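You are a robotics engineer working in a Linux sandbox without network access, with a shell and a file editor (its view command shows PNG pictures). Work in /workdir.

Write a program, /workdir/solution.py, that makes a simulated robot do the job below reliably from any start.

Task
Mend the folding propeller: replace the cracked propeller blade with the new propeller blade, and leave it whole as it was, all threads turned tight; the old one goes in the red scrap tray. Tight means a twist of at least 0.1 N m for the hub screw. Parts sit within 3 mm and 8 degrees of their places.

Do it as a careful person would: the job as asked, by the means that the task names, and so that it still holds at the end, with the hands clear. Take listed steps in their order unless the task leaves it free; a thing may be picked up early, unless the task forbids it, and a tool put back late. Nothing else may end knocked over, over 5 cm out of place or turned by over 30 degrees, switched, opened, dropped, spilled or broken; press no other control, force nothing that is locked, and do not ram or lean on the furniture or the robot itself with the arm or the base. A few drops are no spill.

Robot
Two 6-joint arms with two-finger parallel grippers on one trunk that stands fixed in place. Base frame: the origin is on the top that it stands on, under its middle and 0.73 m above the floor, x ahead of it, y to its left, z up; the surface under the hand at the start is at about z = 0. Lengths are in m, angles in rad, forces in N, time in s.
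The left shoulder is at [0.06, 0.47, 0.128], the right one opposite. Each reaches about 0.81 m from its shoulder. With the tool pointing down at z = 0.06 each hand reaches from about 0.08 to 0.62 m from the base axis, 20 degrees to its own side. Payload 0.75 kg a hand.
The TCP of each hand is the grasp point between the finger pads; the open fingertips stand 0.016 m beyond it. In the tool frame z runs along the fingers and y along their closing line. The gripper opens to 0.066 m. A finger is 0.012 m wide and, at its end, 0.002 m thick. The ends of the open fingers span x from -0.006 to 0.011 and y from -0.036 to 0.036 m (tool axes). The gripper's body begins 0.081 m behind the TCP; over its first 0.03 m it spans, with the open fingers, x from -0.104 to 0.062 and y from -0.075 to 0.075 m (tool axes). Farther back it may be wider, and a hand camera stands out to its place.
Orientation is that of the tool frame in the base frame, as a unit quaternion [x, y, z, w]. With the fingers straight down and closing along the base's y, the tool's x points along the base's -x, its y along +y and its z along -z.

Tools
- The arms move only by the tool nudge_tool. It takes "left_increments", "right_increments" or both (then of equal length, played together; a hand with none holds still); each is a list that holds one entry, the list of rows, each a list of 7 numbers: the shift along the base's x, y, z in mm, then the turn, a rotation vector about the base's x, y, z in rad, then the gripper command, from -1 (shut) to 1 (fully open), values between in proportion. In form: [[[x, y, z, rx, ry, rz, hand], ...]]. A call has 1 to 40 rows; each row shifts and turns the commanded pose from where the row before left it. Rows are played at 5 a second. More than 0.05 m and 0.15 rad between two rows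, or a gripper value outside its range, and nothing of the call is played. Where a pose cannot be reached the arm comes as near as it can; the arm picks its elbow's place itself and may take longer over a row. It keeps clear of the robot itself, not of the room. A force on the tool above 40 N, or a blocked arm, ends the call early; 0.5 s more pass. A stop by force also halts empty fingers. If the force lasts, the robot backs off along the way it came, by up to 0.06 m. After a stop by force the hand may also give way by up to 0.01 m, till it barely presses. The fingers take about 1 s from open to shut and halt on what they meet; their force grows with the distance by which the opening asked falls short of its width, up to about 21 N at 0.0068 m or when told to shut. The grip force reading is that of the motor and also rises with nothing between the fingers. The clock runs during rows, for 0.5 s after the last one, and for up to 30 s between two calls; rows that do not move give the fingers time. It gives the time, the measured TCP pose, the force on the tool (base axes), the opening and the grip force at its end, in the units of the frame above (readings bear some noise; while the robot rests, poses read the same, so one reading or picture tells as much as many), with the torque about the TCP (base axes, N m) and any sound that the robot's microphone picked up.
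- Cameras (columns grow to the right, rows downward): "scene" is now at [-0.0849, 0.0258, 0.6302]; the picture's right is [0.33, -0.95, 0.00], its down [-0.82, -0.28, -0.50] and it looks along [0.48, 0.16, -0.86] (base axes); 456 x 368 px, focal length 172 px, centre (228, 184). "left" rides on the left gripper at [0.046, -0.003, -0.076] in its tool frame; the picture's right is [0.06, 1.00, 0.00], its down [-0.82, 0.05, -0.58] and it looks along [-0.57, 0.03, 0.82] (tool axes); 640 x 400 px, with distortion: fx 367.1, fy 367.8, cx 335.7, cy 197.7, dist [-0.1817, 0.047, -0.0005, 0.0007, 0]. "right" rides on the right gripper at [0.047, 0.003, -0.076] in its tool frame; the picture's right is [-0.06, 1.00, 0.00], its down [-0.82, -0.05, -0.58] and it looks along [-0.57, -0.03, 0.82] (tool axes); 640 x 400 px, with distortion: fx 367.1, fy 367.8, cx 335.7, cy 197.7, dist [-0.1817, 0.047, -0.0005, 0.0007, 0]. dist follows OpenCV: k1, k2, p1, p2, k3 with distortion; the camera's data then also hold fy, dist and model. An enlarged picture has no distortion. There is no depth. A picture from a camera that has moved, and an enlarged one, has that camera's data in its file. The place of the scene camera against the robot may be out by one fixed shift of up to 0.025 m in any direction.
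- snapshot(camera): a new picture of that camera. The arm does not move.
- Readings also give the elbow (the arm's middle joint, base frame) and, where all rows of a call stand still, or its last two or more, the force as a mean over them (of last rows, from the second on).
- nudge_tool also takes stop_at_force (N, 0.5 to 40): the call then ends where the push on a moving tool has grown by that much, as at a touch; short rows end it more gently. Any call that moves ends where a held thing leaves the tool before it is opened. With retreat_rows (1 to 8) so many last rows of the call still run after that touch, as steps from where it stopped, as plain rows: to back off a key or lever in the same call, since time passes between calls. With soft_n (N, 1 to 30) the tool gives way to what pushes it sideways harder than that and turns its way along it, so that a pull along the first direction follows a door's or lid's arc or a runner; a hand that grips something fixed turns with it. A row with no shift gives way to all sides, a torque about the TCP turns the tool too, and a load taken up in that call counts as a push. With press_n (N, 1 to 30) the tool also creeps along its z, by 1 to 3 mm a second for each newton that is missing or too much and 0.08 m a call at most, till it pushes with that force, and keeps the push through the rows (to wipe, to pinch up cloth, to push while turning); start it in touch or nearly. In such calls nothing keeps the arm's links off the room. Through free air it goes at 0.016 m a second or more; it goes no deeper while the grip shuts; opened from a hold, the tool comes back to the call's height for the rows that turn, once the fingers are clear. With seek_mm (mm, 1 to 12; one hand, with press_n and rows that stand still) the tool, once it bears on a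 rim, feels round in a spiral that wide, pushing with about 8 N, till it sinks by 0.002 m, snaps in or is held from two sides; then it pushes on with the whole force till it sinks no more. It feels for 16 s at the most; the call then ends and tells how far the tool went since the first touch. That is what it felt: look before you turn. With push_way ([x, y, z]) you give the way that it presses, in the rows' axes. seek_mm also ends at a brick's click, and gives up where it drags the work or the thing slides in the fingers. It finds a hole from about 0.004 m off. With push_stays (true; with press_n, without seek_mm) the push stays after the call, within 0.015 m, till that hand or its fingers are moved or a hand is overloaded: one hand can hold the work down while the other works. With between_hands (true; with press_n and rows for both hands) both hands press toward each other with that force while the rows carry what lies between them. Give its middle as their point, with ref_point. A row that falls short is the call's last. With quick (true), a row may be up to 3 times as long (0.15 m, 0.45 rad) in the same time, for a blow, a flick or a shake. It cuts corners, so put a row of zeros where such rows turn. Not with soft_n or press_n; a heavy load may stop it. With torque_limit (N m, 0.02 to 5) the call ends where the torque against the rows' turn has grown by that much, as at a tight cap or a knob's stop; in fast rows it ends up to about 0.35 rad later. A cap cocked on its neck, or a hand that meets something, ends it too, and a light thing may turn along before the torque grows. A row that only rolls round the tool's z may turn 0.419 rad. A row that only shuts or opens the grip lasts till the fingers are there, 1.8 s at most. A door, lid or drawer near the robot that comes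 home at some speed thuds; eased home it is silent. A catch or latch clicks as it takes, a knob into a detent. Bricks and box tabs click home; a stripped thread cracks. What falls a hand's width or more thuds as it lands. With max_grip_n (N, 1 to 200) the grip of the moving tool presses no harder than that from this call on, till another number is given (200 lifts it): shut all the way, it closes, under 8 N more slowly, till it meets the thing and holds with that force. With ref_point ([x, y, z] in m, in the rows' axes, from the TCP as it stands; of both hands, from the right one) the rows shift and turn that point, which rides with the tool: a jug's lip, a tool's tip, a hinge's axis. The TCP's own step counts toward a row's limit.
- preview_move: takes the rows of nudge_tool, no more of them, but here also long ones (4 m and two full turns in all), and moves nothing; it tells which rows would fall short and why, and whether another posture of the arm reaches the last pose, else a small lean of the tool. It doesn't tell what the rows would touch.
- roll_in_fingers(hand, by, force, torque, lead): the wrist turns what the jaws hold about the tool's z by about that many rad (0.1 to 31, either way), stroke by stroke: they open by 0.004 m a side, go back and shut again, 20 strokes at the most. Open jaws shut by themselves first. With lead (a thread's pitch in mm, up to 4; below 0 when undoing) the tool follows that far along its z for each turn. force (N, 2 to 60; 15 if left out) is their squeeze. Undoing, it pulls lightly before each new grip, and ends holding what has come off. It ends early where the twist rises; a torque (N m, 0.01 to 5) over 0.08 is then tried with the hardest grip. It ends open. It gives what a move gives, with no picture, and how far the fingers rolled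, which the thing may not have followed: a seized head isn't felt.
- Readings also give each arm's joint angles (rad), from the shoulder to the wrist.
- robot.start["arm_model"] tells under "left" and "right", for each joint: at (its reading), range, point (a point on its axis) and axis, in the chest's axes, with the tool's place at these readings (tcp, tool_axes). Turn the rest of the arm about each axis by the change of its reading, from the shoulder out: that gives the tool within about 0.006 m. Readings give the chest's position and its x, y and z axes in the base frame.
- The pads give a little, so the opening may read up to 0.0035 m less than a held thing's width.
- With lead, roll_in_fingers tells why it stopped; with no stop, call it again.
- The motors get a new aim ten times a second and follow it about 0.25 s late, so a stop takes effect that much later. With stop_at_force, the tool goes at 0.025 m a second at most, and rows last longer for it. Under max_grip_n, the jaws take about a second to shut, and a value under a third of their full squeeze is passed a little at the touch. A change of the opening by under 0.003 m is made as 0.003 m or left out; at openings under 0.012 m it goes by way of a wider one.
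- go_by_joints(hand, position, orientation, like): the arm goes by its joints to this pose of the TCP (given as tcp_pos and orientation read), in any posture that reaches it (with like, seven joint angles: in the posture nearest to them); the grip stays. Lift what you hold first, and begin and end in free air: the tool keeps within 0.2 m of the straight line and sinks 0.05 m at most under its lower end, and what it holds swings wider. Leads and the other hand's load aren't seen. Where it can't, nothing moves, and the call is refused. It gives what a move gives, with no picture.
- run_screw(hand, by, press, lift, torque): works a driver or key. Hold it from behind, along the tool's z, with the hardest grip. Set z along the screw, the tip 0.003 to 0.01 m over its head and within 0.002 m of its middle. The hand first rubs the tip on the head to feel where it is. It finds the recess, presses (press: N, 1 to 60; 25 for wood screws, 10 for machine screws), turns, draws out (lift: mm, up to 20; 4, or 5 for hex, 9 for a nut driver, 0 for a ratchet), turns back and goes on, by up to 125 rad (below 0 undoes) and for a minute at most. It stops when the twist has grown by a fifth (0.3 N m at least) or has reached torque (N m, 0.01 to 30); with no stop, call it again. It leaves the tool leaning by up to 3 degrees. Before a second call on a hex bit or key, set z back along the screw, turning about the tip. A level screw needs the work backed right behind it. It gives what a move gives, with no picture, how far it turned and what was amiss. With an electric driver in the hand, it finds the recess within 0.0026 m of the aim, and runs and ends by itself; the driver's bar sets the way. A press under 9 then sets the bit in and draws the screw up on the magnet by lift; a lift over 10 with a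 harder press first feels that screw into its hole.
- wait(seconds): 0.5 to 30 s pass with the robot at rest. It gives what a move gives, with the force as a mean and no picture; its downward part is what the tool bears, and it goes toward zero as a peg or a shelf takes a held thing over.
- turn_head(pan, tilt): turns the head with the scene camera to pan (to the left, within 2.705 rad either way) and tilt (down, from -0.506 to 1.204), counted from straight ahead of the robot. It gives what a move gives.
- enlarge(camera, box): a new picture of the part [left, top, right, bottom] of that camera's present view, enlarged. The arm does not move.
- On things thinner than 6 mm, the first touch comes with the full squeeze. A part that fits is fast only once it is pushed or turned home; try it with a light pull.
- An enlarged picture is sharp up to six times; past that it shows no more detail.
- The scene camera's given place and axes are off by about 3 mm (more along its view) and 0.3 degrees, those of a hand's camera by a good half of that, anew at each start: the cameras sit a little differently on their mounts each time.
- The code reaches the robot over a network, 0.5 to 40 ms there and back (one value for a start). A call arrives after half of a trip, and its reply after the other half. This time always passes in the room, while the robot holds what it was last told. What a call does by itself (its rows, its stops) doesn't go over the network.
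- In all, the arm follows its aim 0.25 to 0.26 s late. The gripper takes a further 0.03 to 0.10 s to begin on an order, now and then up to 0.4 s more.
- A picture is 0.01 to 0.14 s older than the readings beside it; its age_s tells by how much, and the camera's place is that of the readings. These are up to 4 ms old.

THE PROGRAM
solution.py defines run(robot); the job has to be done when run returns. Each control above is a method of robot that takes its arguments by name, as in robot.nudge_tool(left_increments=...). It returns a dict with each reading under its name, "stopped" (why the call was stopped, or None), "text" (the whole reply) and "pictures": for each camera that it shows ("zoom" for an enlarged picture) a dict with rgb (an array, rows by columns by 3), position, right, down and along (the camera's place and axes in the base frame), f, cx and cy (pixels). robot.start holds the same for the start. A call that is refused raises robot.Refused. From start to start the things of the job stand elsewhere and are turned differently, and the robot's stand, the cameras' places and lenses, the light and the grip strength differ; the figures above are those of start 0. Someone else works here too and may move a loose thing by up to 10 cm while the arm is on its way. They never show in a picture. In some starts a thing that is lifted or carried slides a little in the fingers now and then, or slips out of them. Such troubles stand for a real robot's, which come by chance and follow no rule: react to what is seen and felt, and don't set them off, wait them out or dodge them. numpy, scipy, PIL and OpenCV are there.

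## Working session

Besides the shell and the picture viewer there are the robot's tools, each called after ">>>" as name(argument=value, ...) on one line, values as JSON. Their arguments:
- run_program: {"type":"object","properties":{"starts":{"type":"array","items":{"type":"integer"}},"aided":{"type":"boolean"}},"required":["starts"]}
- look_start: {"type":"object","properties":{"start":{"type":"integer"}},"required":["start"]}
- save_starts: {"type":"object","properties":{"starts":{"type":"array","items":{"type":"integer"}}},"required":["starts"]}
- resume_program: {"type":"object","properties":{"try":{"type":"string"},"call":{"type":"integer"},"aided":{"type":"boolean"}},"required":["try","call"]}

Start 0 reads:
time_s: 0.0
left_tcp_pos: [0.3235, 0.1409, 0.2522]
left_orientation: [0.002, 1.0, 0.006, -0.005]
left_wrist_force: [-0.1, -0.6, -0.6]
left_moment: [-0.04, -0.03, -0.03]
left_finger_gap: 0.066
left_gripper_force: 0.0
left_joint angles: [0.895, 0.239, 0.0, 1.176, 0.0, 1.744, 0.892]
left_elbow: [0.14, 0.3689, 0.405]
right_tcp_pos: [0.3351, -0.1112, 0.2523]
right_orientation: [-0.004, 1.0, -0.005, -0.004]
right_wrist_force: [-0.8, 0.4, 1.6]
right_moment: [-0.03, 0.05, -0.03]
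right_finger_gap: 0.066
right_gripper_force: 0.1
right_joint angles: [0.916, 0.361, 0.0, 0.993, 0.0, 1.801, 0.909]
right_elbow: [0.1589, -0.3421, 0.388]
chest position: [-0.0001, 0.0001, 0.1281]
chest axes: [[1.0, 0.0004, 0.0], [-0.0004, 1.0, 0.0], [0.0, 0.0, 1.0]]
head pan, tilt: [0.332, 1.044]
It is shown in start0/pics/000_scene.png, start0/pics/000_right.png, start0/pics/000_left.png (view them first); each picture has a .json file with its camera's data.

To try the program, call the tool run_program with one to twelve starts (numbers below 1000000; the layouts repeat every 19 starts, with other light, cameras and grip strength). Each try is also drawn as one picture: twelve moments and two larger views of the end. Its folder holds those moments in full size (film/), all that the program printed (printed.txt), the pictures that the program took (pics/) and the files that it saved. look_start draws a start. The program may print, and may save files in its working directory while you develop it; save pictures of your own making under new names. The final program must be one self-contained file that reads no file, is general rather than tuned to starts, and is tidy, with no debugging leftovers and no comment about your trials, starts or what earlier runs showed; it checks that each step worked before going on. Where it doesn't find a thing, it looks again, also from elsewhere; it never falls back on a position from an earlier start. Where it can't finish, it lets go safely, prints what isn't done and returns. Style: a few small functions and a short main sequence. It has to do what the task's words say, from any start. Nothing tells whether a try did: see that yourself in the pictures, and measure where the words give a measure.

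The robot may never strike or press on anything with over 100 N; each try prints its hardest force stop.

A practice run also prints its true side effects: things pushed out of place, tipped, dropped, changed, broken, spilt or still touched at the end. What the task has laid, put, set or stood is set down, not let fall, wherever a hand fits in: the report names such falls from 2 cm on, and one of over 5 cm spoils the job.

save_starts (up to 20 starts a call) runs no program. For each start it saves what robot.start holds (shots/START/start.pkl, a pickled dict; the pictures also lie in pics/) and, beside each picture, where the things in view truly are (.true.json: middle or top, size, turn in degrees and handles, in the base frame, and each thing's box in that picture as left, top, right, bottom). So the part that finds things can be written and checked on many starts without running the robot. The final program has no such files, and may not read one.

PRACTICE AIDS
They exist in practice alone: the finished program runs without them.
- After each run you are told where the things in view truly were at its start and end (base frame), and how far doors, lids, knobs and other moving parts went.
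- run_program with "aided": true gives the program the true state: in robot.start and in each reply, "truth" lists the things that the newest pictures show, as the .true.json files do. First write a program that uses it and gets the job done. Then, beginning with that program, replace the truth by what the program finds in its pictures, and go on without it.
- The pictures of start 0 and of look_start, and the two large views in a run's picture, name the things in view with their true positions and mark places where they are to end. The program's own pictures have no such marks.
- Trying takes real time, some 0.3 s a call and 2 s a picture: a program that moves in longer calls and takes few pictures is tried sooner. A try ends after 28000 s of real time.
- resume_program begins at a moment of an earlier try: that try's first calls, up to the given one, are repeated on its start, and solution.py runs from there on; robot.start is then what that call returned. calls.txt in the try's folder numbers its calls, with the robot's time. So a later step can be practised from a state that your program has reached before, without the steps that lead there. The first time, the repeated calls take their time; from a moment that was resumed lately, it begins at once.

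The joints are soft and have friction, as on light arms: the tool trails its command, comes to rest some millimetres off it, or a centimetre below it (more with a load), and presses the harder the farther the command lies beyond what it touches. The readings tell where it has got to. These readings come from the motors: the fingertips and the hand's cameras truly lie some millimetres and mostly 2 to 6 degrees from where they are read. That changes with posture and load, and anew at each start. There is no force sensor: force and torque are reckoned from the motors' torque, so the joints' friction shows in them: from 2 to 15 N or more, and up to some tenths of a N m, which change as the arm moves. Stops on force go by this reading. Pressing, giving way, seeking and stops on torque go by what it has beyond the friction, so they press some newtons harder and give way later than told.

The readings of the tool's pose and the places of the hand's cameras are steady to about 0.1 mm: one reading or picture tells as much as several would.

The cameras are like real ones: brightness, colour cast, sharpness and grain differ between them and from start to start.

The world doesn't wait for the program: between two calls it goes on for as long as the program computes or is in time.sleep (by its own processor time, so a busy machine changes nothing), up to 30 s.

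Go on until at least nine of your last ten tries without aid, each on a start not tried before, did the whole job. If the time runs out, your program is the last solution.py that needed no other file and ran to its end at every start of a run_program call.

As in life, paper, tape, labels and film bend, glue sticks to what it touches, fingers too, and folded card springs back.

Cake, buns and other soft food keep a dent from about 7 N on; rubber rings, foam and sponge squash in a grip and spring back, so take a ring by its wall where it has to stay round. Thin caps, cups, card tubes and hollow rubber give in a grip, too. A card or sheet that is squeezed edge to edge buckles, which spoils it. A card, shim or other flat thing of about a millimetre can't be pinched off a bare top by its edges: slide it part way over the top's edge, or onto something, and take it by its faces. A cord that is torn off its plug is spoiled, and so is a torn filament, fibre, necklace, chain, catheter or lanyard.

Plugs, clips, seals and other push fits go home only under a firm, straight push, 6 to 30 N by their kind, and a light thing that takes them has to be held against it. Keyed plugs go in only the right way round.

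```bash
cd /workdir; ls -laR . | head -50; cat start0/pics/*.json; nproc; python3 -V; pip list 2>/dev/null
```

```text
.:
total 16
drwxr-xr-x  4 agent agent 4096 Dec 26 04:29 .
drwxr-xr-x 22 root  root  4096 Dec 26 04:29 ..
drwxr-xr-x  2 agent agent 4096 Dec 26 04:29 pics
drwxr-xr-x  3 agent agent 4096 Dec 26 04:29 start0

./pics:
total 8
drwxr-xr-x 2 agent agent 4096 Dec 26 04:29 .
drwxr-xr-x 4 agent agent 4096 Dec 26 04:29 ..

./start0:
total 12
drwxr-xr-x 3 agent agent 4096 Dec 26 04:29 .
drwxr-xr-x 4 agent agent 4096 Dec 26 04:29 ..
drwxr-xr-x 2 agent agent 4096 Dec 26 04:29 pics

./start0/pics:
total 952
drwxr-xr-x 2 agent agent   4096 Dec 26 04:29 .
drwxr-xr-x 3 agent agent   4096 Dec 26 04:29 ..
-rw-r--r-- 1 agent agent    275 Jan  1  1970 000_left.json
-rw-r--r-- 1 agent agent 349387 Jan  1  1970 000_left.png
-rw-r--r-- 1 agent agent    278 Jan  1  1970 000_right.json
-rw-r--r-- 1 agent agent 345796 Jan  1  1970 000_right.png
-rw-r--r-- 1 agent agent    199 Jan  1  1970 000_scene.json
-rw-r--r-- 1 agent agent 253508 Jan  1  1970 000_scene.png
{"position": [0.2784, 0.1369, 0.3291], "right": [-0.0557, 0.9983, 0.0122], "down": [0.8224, 0.0389, 0.5675], "along": [0.566, 0.0416, -0.8233], "f": 367.1, "cx": 335.7, "cy": 197.7, "fy": 367.8, "dist": [-0.1817, 0.047, -0.0005, 0.0007, 0], "model": "radial", "age_s": 0.024}{"position": [0.2886, -0.1066, 0.3281], "right": [0.052, 0.9986, -0.0122], "down": [0.8218, -0.0358, 0.5686], "along": [0.5674, -0.0395, -0.8225], "f": 367.1, "cx": 335.7, "cy": 197.7, "fy": 367.8, "dist": [-0.1817, 0.047, -0.0005, 0.0007, 0], "model": "radial", "age_s": 0.031}{"position": [-0.0849, 0.0258, 0.6302], "right": [0.3255, -0.9455, 0.0], "down": [-0.8171, -0.2813, -0.5031], "along": [0.4757, 0.1638, -0.8642], "f": 171.9, "cx": 228.0, "cy": 184.0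, "age_s": 0.043}2
Python 3.13.15
```

View /workdir/start0/pics/000_scene.png

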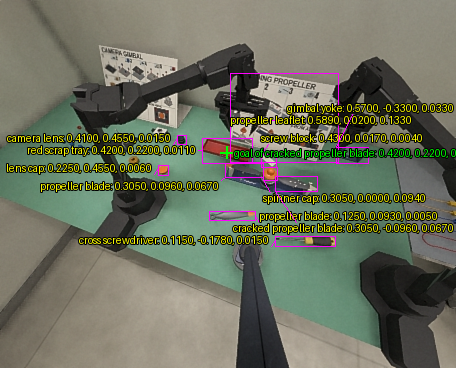

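View /workdir/start0/pics/000_right.png

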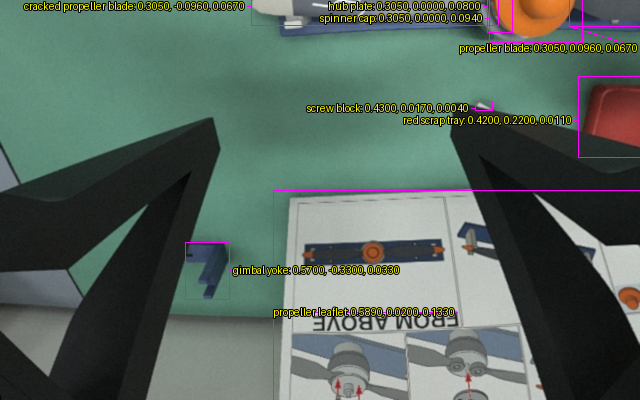

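View /workdir/start0/pics/000_left.png

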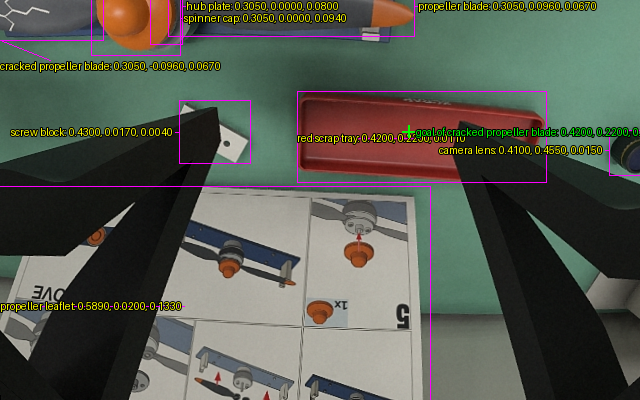

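>>> save_starts(starts=[0,1,2,3,4,5,6,7,8,9,10,11,12,13,14,15,16,17,18])

```text
shots/0: start.pkl, pics/000_scene.true.json, pics/000_right.true.json, pics/000_left.true.json
shots/1: start.pkl, pics/000_scene.true.json, pics/000_right.true.json, pics/000_left.true.json
shots/2: start.pkl, pics/000_scene.true.json, pics/000_right.true.json, pics/000_left.true.json
shots/3: start.pkl, pics/000_scene.true.json, pics/000_right.true.json, pics/000_left.true.json
shots/4: start.pkl, pics/000_scene.true.json, pics/000_right.true.json, pics/000_left.true.json
shots/5: start.pkl, pics/000_scene.true.json, pics/000_right.true.json, pics/000_left.true.json
shots/6: start.pkl, pics/000_scene.true.json, pics/000_right.true.json, pics/000_left.true.json
shots/7: start.pkl, pics/000_scene.true.json, pics/000_right.true.json, pics/000_left.true.json
shots/8: start.pkl, pics/000_scene.true.json, pics/000_right.true.json, pics/000_left.true.json
shots/9: start.pkl, pics/000_scene.true.json, pics/000_right.true.json, pics/000_left.true.json
shots/10: start.pkl, pics/000_scene.true.json, pics/000_right.true.json, pics/000_left.true.json
shots/11: start.pkl, pics/000_scene.true.json, pics/000_right.true.json, pics/000_left.true.json
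shots/12: start.pkl, pics/000_scene.true.json, pics/000_right.true.json, pics/000_left.true.json
shots/13: start.pkl, pics/000_scene.true.json, pics/000_right.true.json, pics/000_left.true.json
shots/14: start.pkl, pics/000_scene.true.json, pics/000_right.true.json, pics/000_left.true.json
shots/15: start.pkl, pics/000_scene.true.json, pics/000_right.true.json, pics/000_left.true.json
shots/16: start.pkl, pics/000_scene.true.json, pics/000_right.true.json, pics/000_left.true.json
shots/17: start.pkl, pics/000_scene.true.json, pics/000_right.true.json, pics/000_left.true.json
shots/18: start.pkl, pics/000_scene.true.json, pics/000_right.true.json, pics/000_left.true.json
```

```bash
cd /workdir; ls shots/0/pics; cat shots/0/pics/000_scene.true.json; echo; python3 -c "
import pickle
s=pickle.load(open('shots/0/start.pkl','rb'))
for k,v in s.items():
    if k=='pictures':
        for c,p in v.items(): print(c,{a:(b if a!='rgb' else b.shape) for a,b in p.items()})
    else: print(k,':',v)
"; python3 -c "
import numpy,scipy,cv2,PIL
print(numpy.__version__,scipy.__version__,cv2.__version__,PIL.__version__)
import importlib
for m in ['matplotlib','sklearn','skimage','torch','mujoco']:
    try: importlib.import_module(m); print(m,'ok')
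    except Exception as e: print(m,'no')
"; free -g
```

```text
000_left.json
000_left.png
000_left.true.json
000_right.json
000_right.png
000_right.true.json
000_scene.json
000_scene.png
000_scene.true.json
{"time_s": 0.0, "things": [{"name": "propeller blade", "centre": [0.305, 0.096, 0.067], "size": [0.18, 0.033, 0.01], "yaw": 90.0, "tilt": 0, "foot_top_z": [0.062, 0.072], "box": [225, 163, 263, 177]}, {"name": "propeller blade", "centre": [0.125, 0.093, 0.005], "size": [0.18, 0.033, 0.01], "yaw": -66.0, "tilt": 0, "foot_top_z": [0.0, 0.01], "box": [209, 211, 255, 220]}, {"name": "hub plate", "centre": [0.305, 0.0, 0.08], "size": [0.054, 0.054, 0.016], "yaw": -90.0, "tilt": 0, "foot_top_z": [0.072, 0.088]}, {"name": "spinner cap", "centre": [0.305, 0.0, 0.094], "size": [0.055, 0.055, 0.035], "yaw": -90.0, "tilt": 0, "foot_top_z": [0.076, 0.112], "box": [263, 167, 277, 180]}, {"name": "cracked propeller blade", "centre": [0.305, -0.096, 0.067], "size": [0.18, 0.033, 0.01], "yaw": -90.0, "tilt": 0, "foot_top_z": [0.062, 0.072], "box": [275, 176, 317, 191]}, {"name": "scrap", "top": [0.42, 0.22, 0.004], "size": [0.224, 0.069], "yaw": -90.0}, {"name": "red scrap tray", "centre": [0.42, 0.22, 0.011], "size": [0.23, 0.075, 0.022], "yaw": -90.0, "tilt": 0, "foot_top_z": [0.0, 0.022], "box": [202, 138, 252, 163]}, {"name": "screw block", "centre": [0.43, 0.017, 0.004], "size": [0.07, 0.03, 0.007], "yaw": -120.0, "tilt": 0, "foot_top_z": [0.0, 0.007], "box": [261, 154, 276, 167]}, {"name": "propeller leaflet", "centre": [0.589, 0.02, 0.133], "size": [0.42, 0.193, 0.265], "yaw": -89.0, "tilt": 0, "foot_top_z": [0.0, 0.265], "box": [230, 73, 338, 162]}, {"name": "cross screwdriver", "centre": [0.115, -0.178, 0.015], "size": [0.204, 0.034, 0.031], "yaw": 106.0, "tilt": 0, "foot_top_z":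 [0.0, 0.031], "handles": [[0.13, -0.232, 0.015]], "box": [275, 236, 335, 246]}, {"name": "gimbal yoke", "centre": [0.57, -0.33, 0.033], "size": [0.096, 0.028, 0.066], "yaw": -92.0, "tilt": 0, "foot_top_z": [0.0, 0.066], "box": [336, 147, 368, 163]}, {"name": "camera lens", "centre": [0.41, 0.455, 0.015], "size": [0.038, 0.038, 0.03], "yaw": -90.0, "tilt": 0, "foot_top_z": [0.0, 0.03], "box": [177, 135, 186, 144]}, {"name": "lens cap", "centre": [0.225, 0.455, 0.006], "size": [0.044, 0.044, 0.011], "yaw": -90.0, "tilt": 0, "foot_top_z": [0.0, 0.011], "box": [158, 165, 168, 175]}]}
stopped : None
text : time_s: 0.0
left_tcp_pos: [0.3235, 0.1409, 0.2522]
left_orientation: [0.002, 1.0, 0.006, -0.005]
left_wrist_force: [-0.1, -0.6, -0.6]
left_moment: [-0.04, -0.03, -0.03]
left_finger_gap: 0.066
left_gripper_force: 0.0
left_joint angles: [0.895, 0.239, 0.0, 1.176, 0.0, 1.744, 0.892]
left_elbow: [0.14, 0.3689, 0.405]
right_tcp_pos: [0.3351, -0.1112, 0.2523]
right_orientation: [-0.004, 1.0, -0.005, -0.004]
right_wrist_force: [-0.8, 0.4, 1.6]
right_moment: [-0.03, 0.05, -0.03]
right_finger_gap: 0.066
right_gripper_force: 0.1
right_joint angles: [0.916, 0.361, 0.0, 0.993, 0.0, 1.801, 0.909]
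right_elbow: [0.1589, -0.3421, 0.388]
chest position: [-0.0001, 0.0001, 0.1281]
chest axes: [[1.0, 0.0004, 0.0], [-0.0004, 1.0, 0.0], [0.0, 0.0, 1.0]]
head pan, tilt: [0.332, 1.044]
time_s : 0.0
left_tcp_pos : [0.3235, 0.1409, 0.2522]
left_orientation : [0.002, 1.0, 0.006, -0.005]
left_wrist_force : [-0.1, -0.6, -0.6]
left_moment : [-0.04, -0.03, -0.03]
left_finger_gap : 0.066
left_gripper_force : 0.0
left_joint angles : [0.895, 0.239, 0.0, 1.176, 0.0, 1.744, 0.892]
left_elbow : [0.14, 0.3689, 0.405]
right_tcp_pos : [0.3351, -0.1112, 0.2523]
right_orientation : [-0.004, 1.0, -0.005, -0.004]
right_wrist_force : [-0.8, 0.4, 1.6]
right_moment : [-0.03, 0.05, -0.03]
right_finger_gap : 0.066
right_gripper_force : 0.1
right_joint angles : [0.916, 0.361, 0.0, 0.993, 0.0, 1.801, 0.909]
right_elbow : [0.1589, -0.3421, 0.388]
chest position : [-0.0001, 0.0001, 0.1281]
chest axes : [[1.0, 0.0004, 0.0], [-0.0004, 1.0, 0.0], [0.0, 0.0, 1.0]]
head pan, tilt : [0.332, 1.044]
scene {'position': array([-0.0849,  0.0258,  0.6302]), 'right': array([ 0.3255, -0.9455,  0.    ]), 'down': array([-0.8171, -0.2813, -0.5031]), 'along': array([ 0.4757,  0.1638, -0.8642]), 'f': 171.9, 'cx': 228.0, 'cy': 184.0, 'age_s': 0.043, 'rgb': (368, 456, 3)}
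right {'position': array([ 0.2886, -0.1066,  0.3281]), 'right': array([ 0.052 ,  0.9986, -0.0122]), 'down': array([ 0.8218, -0.0358,  0.5686]), 'along': array([ 0.5674, -0.0395, -0.8225]), 'f': 367.1, 'cx': 335.7, 'cy': 197.7, 'fy': 367.8, 'dist': array([-0.1817,  0.047 , -0.0005,  0.0007,  0.    ]), 'model': 'radial', 'age_s': 0.031, 'rgb': (400, 640, 3)}
left {'position': array([0.2784, 0.1369, 0.3291]), 'right': array([-0.0557,  0.9983,  0.0122]), 'down': array([0.8224, 0.0389, 0.5675]), 'along': array([ 0.566 ,  0.0416, -0.8233]), 'f': 367.1, 'cx': 335.7, 'cy': 197.7, 'fy': 367.8, 'dist': array([-0.1817,  0.047 , -0.0005,  0.0007,  0.    ]), 'model': 'radial', 'age_s': 0.024, 'rgb': (400, 640, 3)}
arm_model : {'left': {'at': [0.89605, 0.23894, 0.0, 1.17618, 0.00017, 1.74306, 0.89099], 'range': [[-3.05433, 3.05433], [-1.81514, 1.22173], [0.0, 0.0], [0.03491, 3.10669], [-3.05433, 3.05433], [-1.8326, 2.19911], [-3.05433, 3.05433]], 'point': [[0.06, 0.47, -0.048], [0.06, 0.47, 0.0], [0.06, 0.47, 0.0], [0.1405, 0.3694, 0.2774], [0.2639, 0.2151, 0.3085], [0.3256, 0.138, 0.324], [0.3246, 0.1393, 0.2192]], 'axis': [[0.0, 0.0, -1.0], [0.7808, 0.6247, 0.0], [0.0, 0.0, 0.0], [0.7808, 0.6247, 0.0], [-0.6172, 0.7714, -0.1552], [0.7809, 0.6247, -0.0001], [0.0104, -0.0128, 0.9999]], 'slides': [False, False, False, False, False, False, False], 'tcp': [0.3236, 0.1405, 0.1243], 'tool_axes': [[-0.9999, 0.0042, 0.0096], [0.0043, 0.9999, 0.0127], [-0.0096, 0.0128, -0.9999]]}, 'right': {'at': [0.91682, 0.36128, 0.0, 0.99362, 0.00052, 1.80066, 0.90844], 'range': [[-3.05433, 3.05433], [-1.81514, 1.22173], [0.0, 0.0], [0.03491, 3.10669], [-3.05433, 3.05433], [-1.8326, 2.19911], [-3.05433, 3.05433]], 'point': [[0.06, -0.47, -0.048], [0.06, -0.47, 0.0], [0.06, -0.47, 0.0], [0.1584, -0.3416, 0.2596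], [0.2772, -0.1866, 0.3025], [0.3366, -0.109, 0.3239], [0.3357, -0.1102, 0.2192]], 'axis': [[0.0, 0.0, 1.0], [-0.7937, 0.6083, 0.0], [0.0, 0.0, 0.0], [-0.7937, 0.6083, 0.0], [0.5942, 0.7753, 0.2143], [-0.7938, 0.6082, 0.0006], [-0.0089, -0.0107, -0.9999]], 'slides': [False, False, False, False, False, False, False], 'tcp': [0.3349, -0.1112, 0.1242], 'tool_axes': [[-0.9999, -0.0077, 0.0082], [-0.0078, 0.9999, -0.0106], [-0.0081, -0.0107, -0.9999]]}}
2.3.5 1.16.1 4.12.0 12.3.0
matplotlib no
sklearn no
skimage no
torch no
mujoco ok
               total        used        free      shared  buff/cache   available
Mem:               3           0           3           0           0           3
Swap:              0           0           0
```

```bash
cd /workdir; python3 -c "
import json,pickle
for i in range(19):
    s=pickle.load(open(f'shots/{i}/start.pkl','rb'))
    T={}
    for c in ['scene','left','right']:
        for t in json.load(open(f'shots/{i}/pics/000_{c}.true.json'))['things']:
            T[(t['name'],tuple(t.get('centre',t.get('top'))))]=t
    print('---',i, s['left_tcp_pos'],s['right_tcp_pos'],s['head pan, tilt'],s['pictures']['scene']['position'],s['pictures']['scene']['f'])
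    print('; '.join(f\"{k[0].replace('propeller','p')} {k[1]} {t['yaw']:.0f}\" for k,t in T.items() if k[0] not in ('scrap','spinner cap')))
"
python3 -c "
from PIL import Image
ims=[Image.open(f'/workdir/shots/{i}/pics/000_scene.png') for i in range(12)]
W=Image.new('RGB',(456*4,368*3))
for i,m in enumerate(ims): W.paste(m,((i%4)*456,(i//4)*368))
W.save('/tmp/m.png')
"
```

```text
--- 0 [0.3235, 0.1409, 0.2522] [0.3351, -0.1112, 0.2523] [0.332, 1.044] [-0.0849  0.0258  0.6302] 171.9
p blade (0.305, 0.096, 0.067) 90; p blade (0.125, 0.093, 0.005) -66; hub plate (0.305, 0.0, 0.08) -90; cracked p blade (0.305, -0.096, 0.067) -90; red scrap tray (0.42, 0.22, 0.011) -90; screw block (0.43, 0.017, 0.004) -120; p leaflet (0.589, 0.02, 0.133) -89; cross screwdriver (0.115, -0.178, 0.015) 106; gimbal yoke (0.57, -0.33, 0.033) -92; camera lens (0.41, 0.455, 0.015) -90; lens cap (0.225, 0.455, 0.006) -90
--- 1 [0.3309, 0.1221, 0.252] [0.3041, -0.1796, 0.3024] [0.168, 1.077] [-0.0845  0.0128  0.6277] 197.4
p blade (0.355, 0.046, 0.067) 90; p blade (0.194, 0.057, 0.005) -133; hub plate (0.355, -0.05, 0.08) -90; cracked p blade (0.355, -0.146, 0.067) -90; red scrap tray (0.47, 0.17, 0.011) -90; cross screwdriver (0.173, -0.236, 0.015) 78; screw block (0.423, -0.137, 0.004) -96; lens cap (0.275, 0.405, 0.006) -90; camera lens (0.46, 0.405, 0.015) -90; p leaflet (0.639, -0.084, 0.133) -91; large silver thumb nut (0.275, 0.48, 0.007) -90
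--- 2 [0.339, 0.0974, 0.2521] [0.31, -0.1688, 0.2758] [-0.038, 0.906] [-0.0694 -0.0036  0.642 ] 180.7
p blade (0.355, 0.046, 0.067) 90; p blade (0.185, 0.082, 0.005) 171; hub plate (0.355, -0.05, 0.08) -90; cracked p blade (0.355, -0.146, 0.067) -90; red scrap tray (0.47, 0.17, 0.011) -90; cross screwdriver (0.377, -0.308, 0.015) 45; screw block (0.455, -0.158, 0.004) -113; p leaflet (0.626, -0.075, 0.133) -90; lens cap (0.275, 0.405, 0.006) -90; camera lens (0.46, 0.405, 0.015) -90
--- 3 [0.3396, 0.0951, 0.2521] [0.2874, -0.2059, 0.3027] [0.26, 0.857] [-0.069   0.0242  0.6465] 171.2
p blade (0.255, 0.046, 0.067) 90; p blade (0.19, 0.233, 0.005) -125; hub plate (0.255, -0.05, 0.08) -90; cracked p blade (0.255, -0.146, 0.067) -90; p leaflet (0.519, 0.016, 0.133) -92; red scrap tray (0.347, 0.028, 0.011) -89; screw block (0.347, -0.211, 0.004) -62; cross screwdriver (0.115, -0.156, 0.015) 61; camera lens (0.36, 0.405, 0.015) -90; gimbal yoke (0.52, -0.38, 0.033) -92; lens cap (0.175, 0.405, 0.006) -90
--- 4 [0.3477, 0.0599, 0.2535] [0.2704, -0.2283, 0.3267] [-0.154, 1.061] [-0.083  -0.012   0.6288] 198.0
p blade (0.355, -0.054, 0.067) 90; p blade (0.162, -0.085, 0.005) -46; hub plate (0.355, -0.15, 0.08) -90; cracked p blade (0.355, -0.246, 0.067) -90; red scrap tray (0.47, 0.07, 0.011) -90; cross screwdriver (0.269, -0.349, 0.015) 114; lens cap (0.275, 0.305, 0.006) -90; camera lens (0.46, 0.305, 0.015) -90; p leaflet (0.635, -0.139, 0.133) -92; screw block (0.462, -0.307, 0.004) -124; large silver thumb nut (0.275, 0.38, 0.007) -90
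--- 5 [0.3214, 0.1462, 0.2854] [0.3155, -0.1569, 0.2524] [-0.063, 1.197] [-0.0949 -0.0041  0.619 ] 223.5
p blade (0.305, 0.046, 0.067) 90; p blade (0.061, 0.144, 0.005) 33; hub plate (0.305, -0.05, 0.08) -90; cracked p blade (0.305, -0.146, 0.067) -90; screw block (0.402, -0.201, 0.004) -113; red scrap tray (0.42, 0.17, 0.011) -90; cross screwdriver (0.134, -0.133, 0.015) 118; p leaflet (0.594, -0.029, 0.133) -90; camera lens (0.41, 0.405, 0.015) -90; lens cap (0.225, 0.405, 0.006) -90; gimbal yoke (0.57, -0.38, 0.033) -92; large silver thumb nut (0.225, 0.48, 0.007) -90
--- 6 [0.3253, 0.1361, 0.2526] [0.3202, -0.1478, 0.2521] [-0.052, 1.021] [-0.0787 -0.0042  0.632 ] 203.8
p blade (0.305, 0.046, 0.067) 90; p blade (0.142, 0.074, 0.005) -128; hub plate (0.305, -0.05, 0.08) -90; cracked p blade (0.305, -0.146, 0.067) -90; red scrap tray (0.42, 0.17, 0.011) -90; screw block (0.386, -0.032, 0.004) -77; cross screwdriver (0.156, -0.258, 0.015) 78; p leaflet (0.581, 0.012, 0.133) -88; camera lens (0.41, 0.405, 0.015) -90; lens cap (0.225, 0.405, 0.006) -90; gimbal yoke (0.57, -0.38, 0.033) -92; large silver thumb nut (0.225, 0.48, 0.007) -90
--- 7 [0.2785, 0.0749, 0.2899] [0.3222, -0.1436, 0.2525] [0.218, 0.984] [-0.0775  0.0183  0.6351] 197.3
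p blade (0.355, 0.046, 0.067) 90; p blade (0.173, 0.041, 0.005) -155; hub plate (0.355, -0.05, 0.08) -90; cracked p blade (0.355, -0.146, 0.067) -90; screw block (0.459, -0.202, 0.004) -72; cross screwdriver (0.175, -0.215, 0.015) 52; red scrap tray (0.47, 0.17, 0.011) -90; p leaflet (0.637, -0.043, 0.133) -91; lens cap (0.275, 0.405, 0.006) -90; gimbal yoke (0.62, -0.38, 0.033) -92
--- 8 [0.3195, 0.1493, 0.253] [0.3284, -0.1279, 0.278] [0.099, 0.972] [-0.0749  0.0085  0.6361] 208.3
p blade (0.355, 0.046, 0.067) 90; p blade (0.191, 0.049, 0.005) -26; hub plate (0.355, -0.05, 0.08) -90; cracked p blade (0.355, -0.146, 0.067) -90; red scrap tray (0.47, 0.17, 0.011) -90; screw block (0.462, -0.112, 0.004) -117; cross screwdriver (0.165, -0.235, 0.015) 67; lens cap (0.275, 0.405, 0.006) -90; p leaflet (0.63, -0.029, 0.133) -93; camera lens (0.46, 0.405, 0.015) -90; large silver thumb nut (0.275, 0.48, 0.007) -90
--- 9 [0.3409, 0.0894, 0.2518] [0.3289, -0.1265, 0.252] [-0.093, 1.087] [-0.0846 -0.0071  0.6269] 208.0
p blade (0.255, 0.046, 0.067) 90; p blade (0.164, 0.031, 0.005) -69; cracked p blade (0.255, -0.146, 0.067) -90; red scrap tray (0.37, 0.17, 0.011) -90; screw block (0.382, -0.201, 0.004) -83; p leaflet (0.531, -0.024, 0.133) -87; cross screwdriver (0.037, -0.174, 0.015) 102; gimbal yoke (0.52, -0.38, 0.033) -92; camera lens (0.36, 0.405, 0.015) -90; lens cap (0.175, 0.405, 0.006) -90
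--- 10 [0.3492, 0.0539, 0.2513] [0.2993, -0.1871, 0.2532] [0.127, 1.122] [-0.0882  0.0091  0.6241] 187.8
p blade (0.305, -0.004, 0.067) 90; p blade (0.228, 0.184, 0.005) 71; hub plate (0.305, -0.1, 0.08) -90; cracked p blade (0.305, -0.196, 0.067) -90; red scrap tray (0.42, 0.12, 0.011) -90; screw block (0.4, -0.156, 0.004) -108; cross screwdriver (0.143, -0.237, 0.015) 109; p leaflet (0.583, -0.066, 0.133) -89; camera lens (0.41, 0.355, 0.015) -90; lens cap (0.225, 0.355, 0.006) -90; gimbal yoke (0.57, -0.43, 0.033) -92
--- 11 [0.3201, 0.1486, 0.2525] [0.305, -0.1783, 0.2812] [0.145, 1.0] [-0.0776  0.012   0.6338] 231.5
p blade (0.355, 0.046, 0.067) 90; p blade (0.185, 0.105, 0.005) 28; hub plate (0.355, -0.05, 0.08) -90; cracked p blade (0.355, -0.146, 0.067) -90; cross screwdriver (0.24, -0.141, 0.015) 92; red scrap tray (0.47, 0.17, 0.011) -90; screw block (0.461, -0.139, 0.004) -57; lens cap (0.275, 0.405, 0.006) -90; p leaflet (0.64, 0.068, 0.133) -89; camera lens (0.46, 0.405, 0.015) -90; large silver thumb nut (0.275, 0.48, 0.007) -90
--- 12 [0.332, 0.1184, 0.2519] [0.3071, -0.1739, 0.2531] [0.04, 1.148] [-0.0901  0.0028  0.6224] 213.5
p blade (0.305, 0.046, 0.067) 90; p blade (0.156, 0.084, 0.005) -91; hub plate (0.305, -0.05, 0.08) -90; cracked p blade (0.305, -0.146, 0.067) -90; red scrap tray (0.42, 0.17, 0.011) -90; screw block (0.429, -0.169, 0.004) -122; cross screwdriver (0.127, -0.152, 0.015) 92; p leaflet (0.59, -0.051, 0.133) -91; camera lens (0.41, 0.405, 0.015) -90; lens cap (0.225, 0.405, 0.006) -90; gimbal yoke (0.57, -0.38, 0.033) -92
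--- 13 [0.2755, 0.0828, 0.2955] [0.2956, -0.1935, 0.2757] [-0.155, 0.894] [-0.0696 -0.0142  0.643 ] 192.6
p blade (0.355, -0.004, 0.067) 90; p blade (0.309, 0.201, 0.005) -4; hub plate (0.355, -0.1, 0.08) -90; cracked p blade (0.355, -0.196, 0.067) -90; cross screwdriver (0.23, -0.281, 0.015) 114; screw block (0.485, -0.187, 0.004) -80; red scrap tray (0.47, 0.12, 0.011) -90; lens cap (0.275, 0.355, 0.006) -90; p leaflet (0.639, -0.095, 0.133) -91; camera lens (0.46, 0.355, 0.015) -90
--- 14 [0.3468, 0.0611, 0.2515] [0.2982, -0.1903, 0.3065] [0.178, 1.101] [-0.0868  0.0131  0.6257] 175.8
p blade (0.355, -0.004, 0.067) 90; p blade (0.179, 0.053, 0.005) 30; hub plate (0.355, -0.1, 0.08) -90; cracked p blade (0.355, -0.196, 0.067) -90; red scrap tray (0.47, 0.12, 0.011) -90; cross screwdriver (0.126, -0.173, 0.015) 122; p leaflet (0.637, -0.055, 0.133) -90; screw block (0.507, -0.134, 0.004) -90; lens cap (0.275, 0.355, 0.006) -90; camera lens (0.46, 0.355, 0.015) -90
--- 15 [0.3387, 0.0971, 0.252] [0.2999, -0.1857, 0.2528] [-0.274, 0.969] [-0.0775 -0.0233  0.6364] 203.4
p blade (0.305, -0.004, 0.067) 90; p blade (0.129, 0.074, 0.005) -79; hub plate (0.305, -0.1, 0.08) -90; cracked p blade (0.305, -0.196, 0.067) -90; red scrap tray (0.42, 0.12, 0.011) -90; screw block (0.419, -0.137, 0.004) -107; cross screwdriver (0.123, -0.203, 0.015) 111; p leaflet (0.578, -0.121, 0.133) -90; camera lens (0.41, 0.355, 0.015) -90; lens cap (0.225, 0.355, 0.006) -90; large silver thumb nut (0.225, 0.43, 0.007) -90; gimbal yoke (0.57, -0.43, 0.033) -92; survey camera (0.41, 0.465, 0.022) -90
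--- 16 [0.2772, 0.0794, 0.2853] [0.3476, -0.2312, 0.2533] [-0.068, 0.951] [-0.0731 -0.006   0.638 ] 174.3
p blade (0.355, 0.046, 0.067) 90; p blade (0.175, 0.003, 0.005) -171; hub plate (0.355, -0.05, 0.08) -90; cracked p blade (0.355, -0.146, 0.067) -90; screw block (0.433, -0.214, 0.004) -109; cross screwdriver (0.229, -0.258, 0.015) 85; red scrap tray (0.424, 0.05, 0.011) -90; gimbal yoke (0.62, -0.38, 0.033) -92; p leaflet (0.626, 0.082, 0.133) -86; lens cap (0.275, 0.405, 0.006) -90
--- 17 [0.2859, 0.0396, 0.2517] [0.3035, -0.1811, 0.3047] [-0.054, 1.152] [-0.0905 -0.0037  0.6221] 188.4
p blade (0.305, -0.004, 0.067) 90; p blade (0.061, 0.107, 0.005) 178; hub plate (0.305, -0.1, 0.08) -90; cracked p blade (0.305, -0.196, 0.067) -90; red scrap tray (0.42, 0.12, 0.011) -90; screw block (0.408, -0.122, 0.004) -104; cross screwdriver (0.142, -0.205, 0.015) 65; p leaflet (0.58, -0.067, 0.133) -90; lens cap (0.225, 0.355, 0.006) -90; camera lens (0.41, 0.355, 0.015) -90
--- 18 [0.3422, 0.0863, 0.2518] [0.3239, -0.2633, 0.278] [-0.005, 1.091] [-8.470e-02 -4.000e-04  6.266e-01] 231.5
p blade (0.305, -0.004, 0.067) 90; p blade (0.186, 0.161, 0.005) 144; hub plate (0.305, -0.1, 0.08) -90; cracked p blade (0.305, -0.196, 0.067) -90; red scrap tray (0.42, 0.12, 0.011) -90; screw block (0.406, -0.13, 0.004) -117; p leaflet (0.594, -0.055, 0.133) -90; cross screwdriver (0.11, -0.225, 0.015) 91; camera lens (0.41, 0.355, 0.015) -90; lens cap (0.225, 0.355, 0.006) -90; gimbal yoke (0.57, -0.43, 0.033) -92; large silver thumb nut (0.225, 0.43, 0.007) -90
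```

View /tmp/m.png

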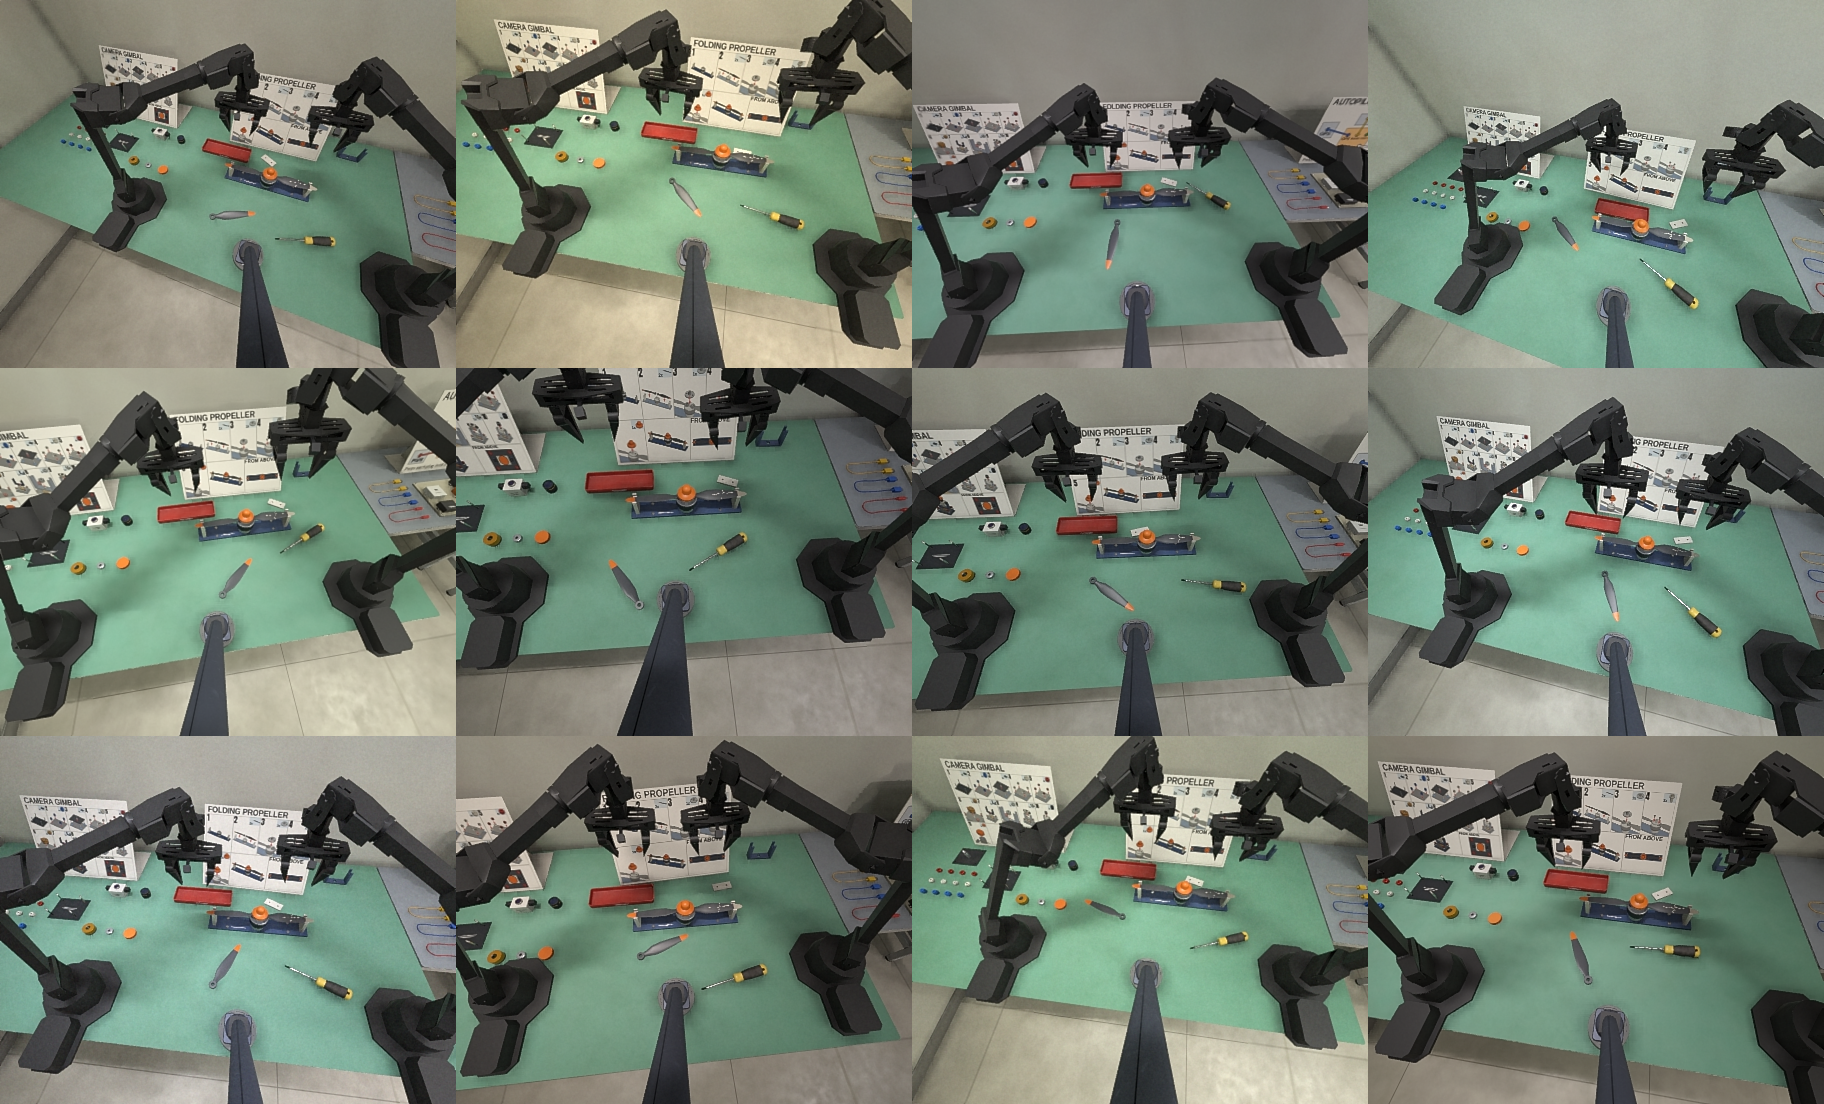

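```bash
cd /workdir; cat > solution.py <<'EOF'
import numpy as np
from PIL import Image
def proj(p,X):
    d=np.array(X)-p['position']
    return np.array([p['cx']+p['f']*d@p['right']/(d@p['along']),p['cy']+p['f']*d@p['down']/(d@p['along'])])
def run(robot):
    print([m for m in dir(robot) if not m.startswith('_')])
    rows=lambda y:[[[ -10,y,5,0,0,0,1]]*8]
    r=robot.nudge_tool(left_increments=rows(20),right_increments=rows(-20))
    print(r['text']); print(r.keys(), r['pictures'].keys())
    r=robot.turn_head(pan=0.0,tilt=0.8)
    print(r['text'])
    p=r['pictures']['scene']
    for X,h in [((0.589,0.02,0.133),60),((0.589,0.12,0.18),30),((0.589,-0.08,0.18),30),((0.55,0.12,0.07),30),((0.55,-0.08,0.07),30),((0.305,0,0.07),50),((0.305,0,0.07),20),((0.125,0.093,0),35),((0.115,-0.178,0.0),40),((0.43,0.017,0),20)]:
        u,v=proj(p,X)
        z=robot.enlarge(camera='scene',box=[int(u-h),int(v-h*0.8),int(u+h),int(v+h*0.8)])
        print(z['text']); print({k:(v if k!='rgb' else v.shape) for k,v in z['pictures']['zoom'].items()})
EOF
```

```text
(no output)
```

>>> run_program(starts=[0], aided=true)

```text
start 0: the program crashed; ended at 3 s after 2 calls; force stops 0; side effects: none; picture: runs/002_start0/film.png
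truly, at the start (base frame, m): propeller blade middle [0.305, 0.096, 0.067], turned 90.0 degrees; propeller blade middle [0.125, 0.093, 0.005], turned -66.0 degrees; hub plate middle [0.305, 0.0, 0.08], turned -90.0 degrees; spinner cap middle [0.305, 0.0, 0.094], turned -90.0 degrees; cracked propeller blade middle [0.305, -0.096, 0.067], turned -90.0 degrees; scrap top [0.42, 0.22, 0.004], turned -90.0 degrees; red scrap tray middle [0.42, 0.22, 0.011], turned -90.0 degrees; screw block middle [0.43, 0.017, 0.004], turned -120.0 degrees; propeller leaflet middle [0.589, 0.02, 0.133], turned -89.0 degrees; cross screwdriver middle [0.115, -0.178, 0.015], turned 106.0 degrees; gimbal yoke middle [0.57, -0.33, 0.033], turned -92.0 degrees; camera lens middle [0.41, 0.455, 0.015], turned -90.0 degrees; lens cap middle [0.225, 0.455, 0.006], turned -90.0 degrees
truly, at the end (base frame, m): propeller blade middle [0.305, 0.096, 0.067], turned 90.0 degrees; propeller blade middle [0.125, 0.093, 0.005], turned -66.0 degrees; hub plate middle [0.305, 0.0, 0.08], turned -90.0 degrees; spinner cap middle [0.305, 0.0, 0.094], turned -90.0 degrees; cracked propeller blade middle [0.305, -0.096, 0.067], turned -90.0 degrees; scrap top [0.42, 0.22, 0.004], turned -90.0 degrees; cross screwdriver middle [0.115, -0.178, 0.015], turned 106.0 degrees; lens cap middle [0.225, 0.455, 0.006], turned -90.0 degrees; red scrap tray middle [0.42, 0.22, 0.011], turned -90.0 degrees; camera lens middle [0.41, 0.455, 0.015], turned -90.0 degrees; large silver thumb nut middle [0.225, 0.53, 0.007], turned -90.0 degrees; gimbal yoke middle [0.57, -0.33, 0.033], turned -92.0 degrees; survey camera middle [0.41, 0.565, 0.022], turned -90.0 degrees; pan motor middle [0.225, 0.605, 0.01], turned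 -90.0 degrees; screw block middle [0.43, 0.017, 0.004], turned -120.0 degrees
left_orientation: [0.002, 1.0, 0.004, -0.003]
left_wrist_force: [5.2, -6.4, 4.9]
left_moment: [-0.22, -0.16, 0.01]
left_finger_gap: 0.066
left_gripper_force: 0.0
left_joint angles: [0.752, -0.326, 0.0, 1.684, 0.0, 1.792, 0.747]
left_elbow: [0.0311, 0.4972, 0.4309]
right_tcp_pos: [0.256, -0.2682, 0.297]
right_orientation: [-0.004, 1.0, -0.003, -0.002]
right_wrist_force: [6.0, 7.8, 5.0]
right_moment: [0.35, -0.22, -0.04]
right_finger_gap: 0.066
right_gripper_force: 0.0
right_joint angles: [0.799, -0.232, 0.0, 1.592, 0.0, 1.789, 0.791]
right_elbow: [0.0519, -0.4779, 0.4339]
left joints allow a turn about the tool's z of: [3.665, -2.269]
right joints allow a turn about the tool's z of: [2.269, -3.84]
chest position: [-0.0001, 0.0001, 0.1281]
chest axes: [[1.0, 0.0, 0.0], [0.0, 1.0, 0.0], [0.0, 0.0, 1.0]]
head pan, tilt: [0.332, 1.044]
dict_keys(['stopped', 'text', 'time_s', 'left_tcp_pos', 'left_orientation', 'left_wrist_force', 'left_moment', 'left_finger_gap', 'left_gripper_force', 'left_joint angles', 'left_elbow', 'right_tcp_pos', 'right_orientation', 'right_wrist_force', 'right_moment', 'right_finger_gap', 'right_gripper_force', 'right_joint angles', 'right_elbow', "left joints allow a turn about the tool's z of", "right joints allow a turn about the tool's z of", 'chest position', 'chest axes', 'head pan, tilt', 'truth', 'pictures']) dict_keys([])
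time_s: 3.4
left_tcp_pos: [0.2434, 0.299, 0.2948]
left_orientation: [0.003, 1.0, 0.003, -0.004]
left_wrist_force: [5.7, -6.0, 4.4]
left_moment: [-0.25, -0.12, 0.02]
left_finger_gap: 0.066
left_gripper_force: 0.1
left_joint angles: [0.75, -0.328, 0.0, 1.686, 0.0, 1.794, 0.745]
left_elbow: [0.0299, 0.498, 0.431]
right_tcp_pos: [0.2556, -0.269, 0.2966]
right_orientation: [-0.004, 1.0, -0.003, -0.003]
right_wrist_force: [7.1, 7.5, 5.4]
right_moment: [0.27, -0.2, -0.03]
right_finger_gap: 0.066
right_gripper_force: 0.1
right_joint angles: [0.799, -0.234, 0.0, 1.593, 0.0, 1.789, 0.791]
right_elbow: [0.0519, -0.4779, 0.4339]
chest position: [-0.0001, 0.0001, 0.1281]
chest axes: [[1.0, 0.0, 0.0], [0.0, 1.0, 0.0], [0.0, 0.0, 1.0]]
head pan, tilt: [0.002, 0.801]
Traceback (most recent call last):
  File "solution.py", line 13, in run
    p=r['pictures']['scene']
      ~~~~~~~~~~~~~^^^^^^^^^
KeyError: 'scene'
```

```bash
cd /workdir; sed -i "s/    p=r\['pictures'\]\['scene'\]/    p=robot.snapshot(camera='scene')['pictures']['scene']/" solution.py; head -20 runs/002_start0/printed.txt; ls runs/002_start0 runs/002_start0/*
```

```text
['Refused', 'start']
time_s: 2.1
left_tcp_pos: [0.2437, 0.2983, 0.2952]
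left_orientation: [0.002, 1.0, 0.004, -0.003]
left_wrist_force: [5.2, -6.4, 4.9]
left_moment: [-0.22, -0.16, 0.01]
left_finger_gap: 0.066
left_gripper_force: 0.0
left_joint angles: [0.752, -0.326, 0.0, 1.684, 0.0, 1.792, 0.747]
left_elbow: [0.0311, 0.4972, 0.4309]
right_tcp_pos: [0.256, -0.2682, 0.297]
right_orientation: [-0.004, 1.0, -0.003, -0.002]
right_wrist_force: [6.0, 7.8, 5.0]
right_moment: [0.35, -0.22, -0.04]
right_finger_gap: 0.066
right_gripper_force: 0.0
right_joint angles: [0.799, -0.232, 0.0, 1.592, 0.0, 1.789, 0.791]
right_elbow: [0.0519, -0.4779, 0.4339]
left joints allow a turn about the tool's z of: [3.665, -2.269]
right joints allow a turn about the tool's z of: [2.269, -3.84]
runs/002_start0/calls.txt
runs/002_start0/film.png
runs/002_start0/printed.txt
runs/002_start0/solution.py

runs/002_start0:
calls.txt
film
film.png
pics
printed.txt
solution.py

runs/002_start0/film:
00_0s.png
01_0s.png
02_0s.png
03_0s.png
04_0s.png
05_0s.png
06_3s.png
07_3s.png
08_3s.png
09_3s.png
10_3s.png
11_3s.png

runs/002_start0/pics:
000_left.json
000_left.png
000_right.json
000_right.png
000_scene.json
000_scene.png
```

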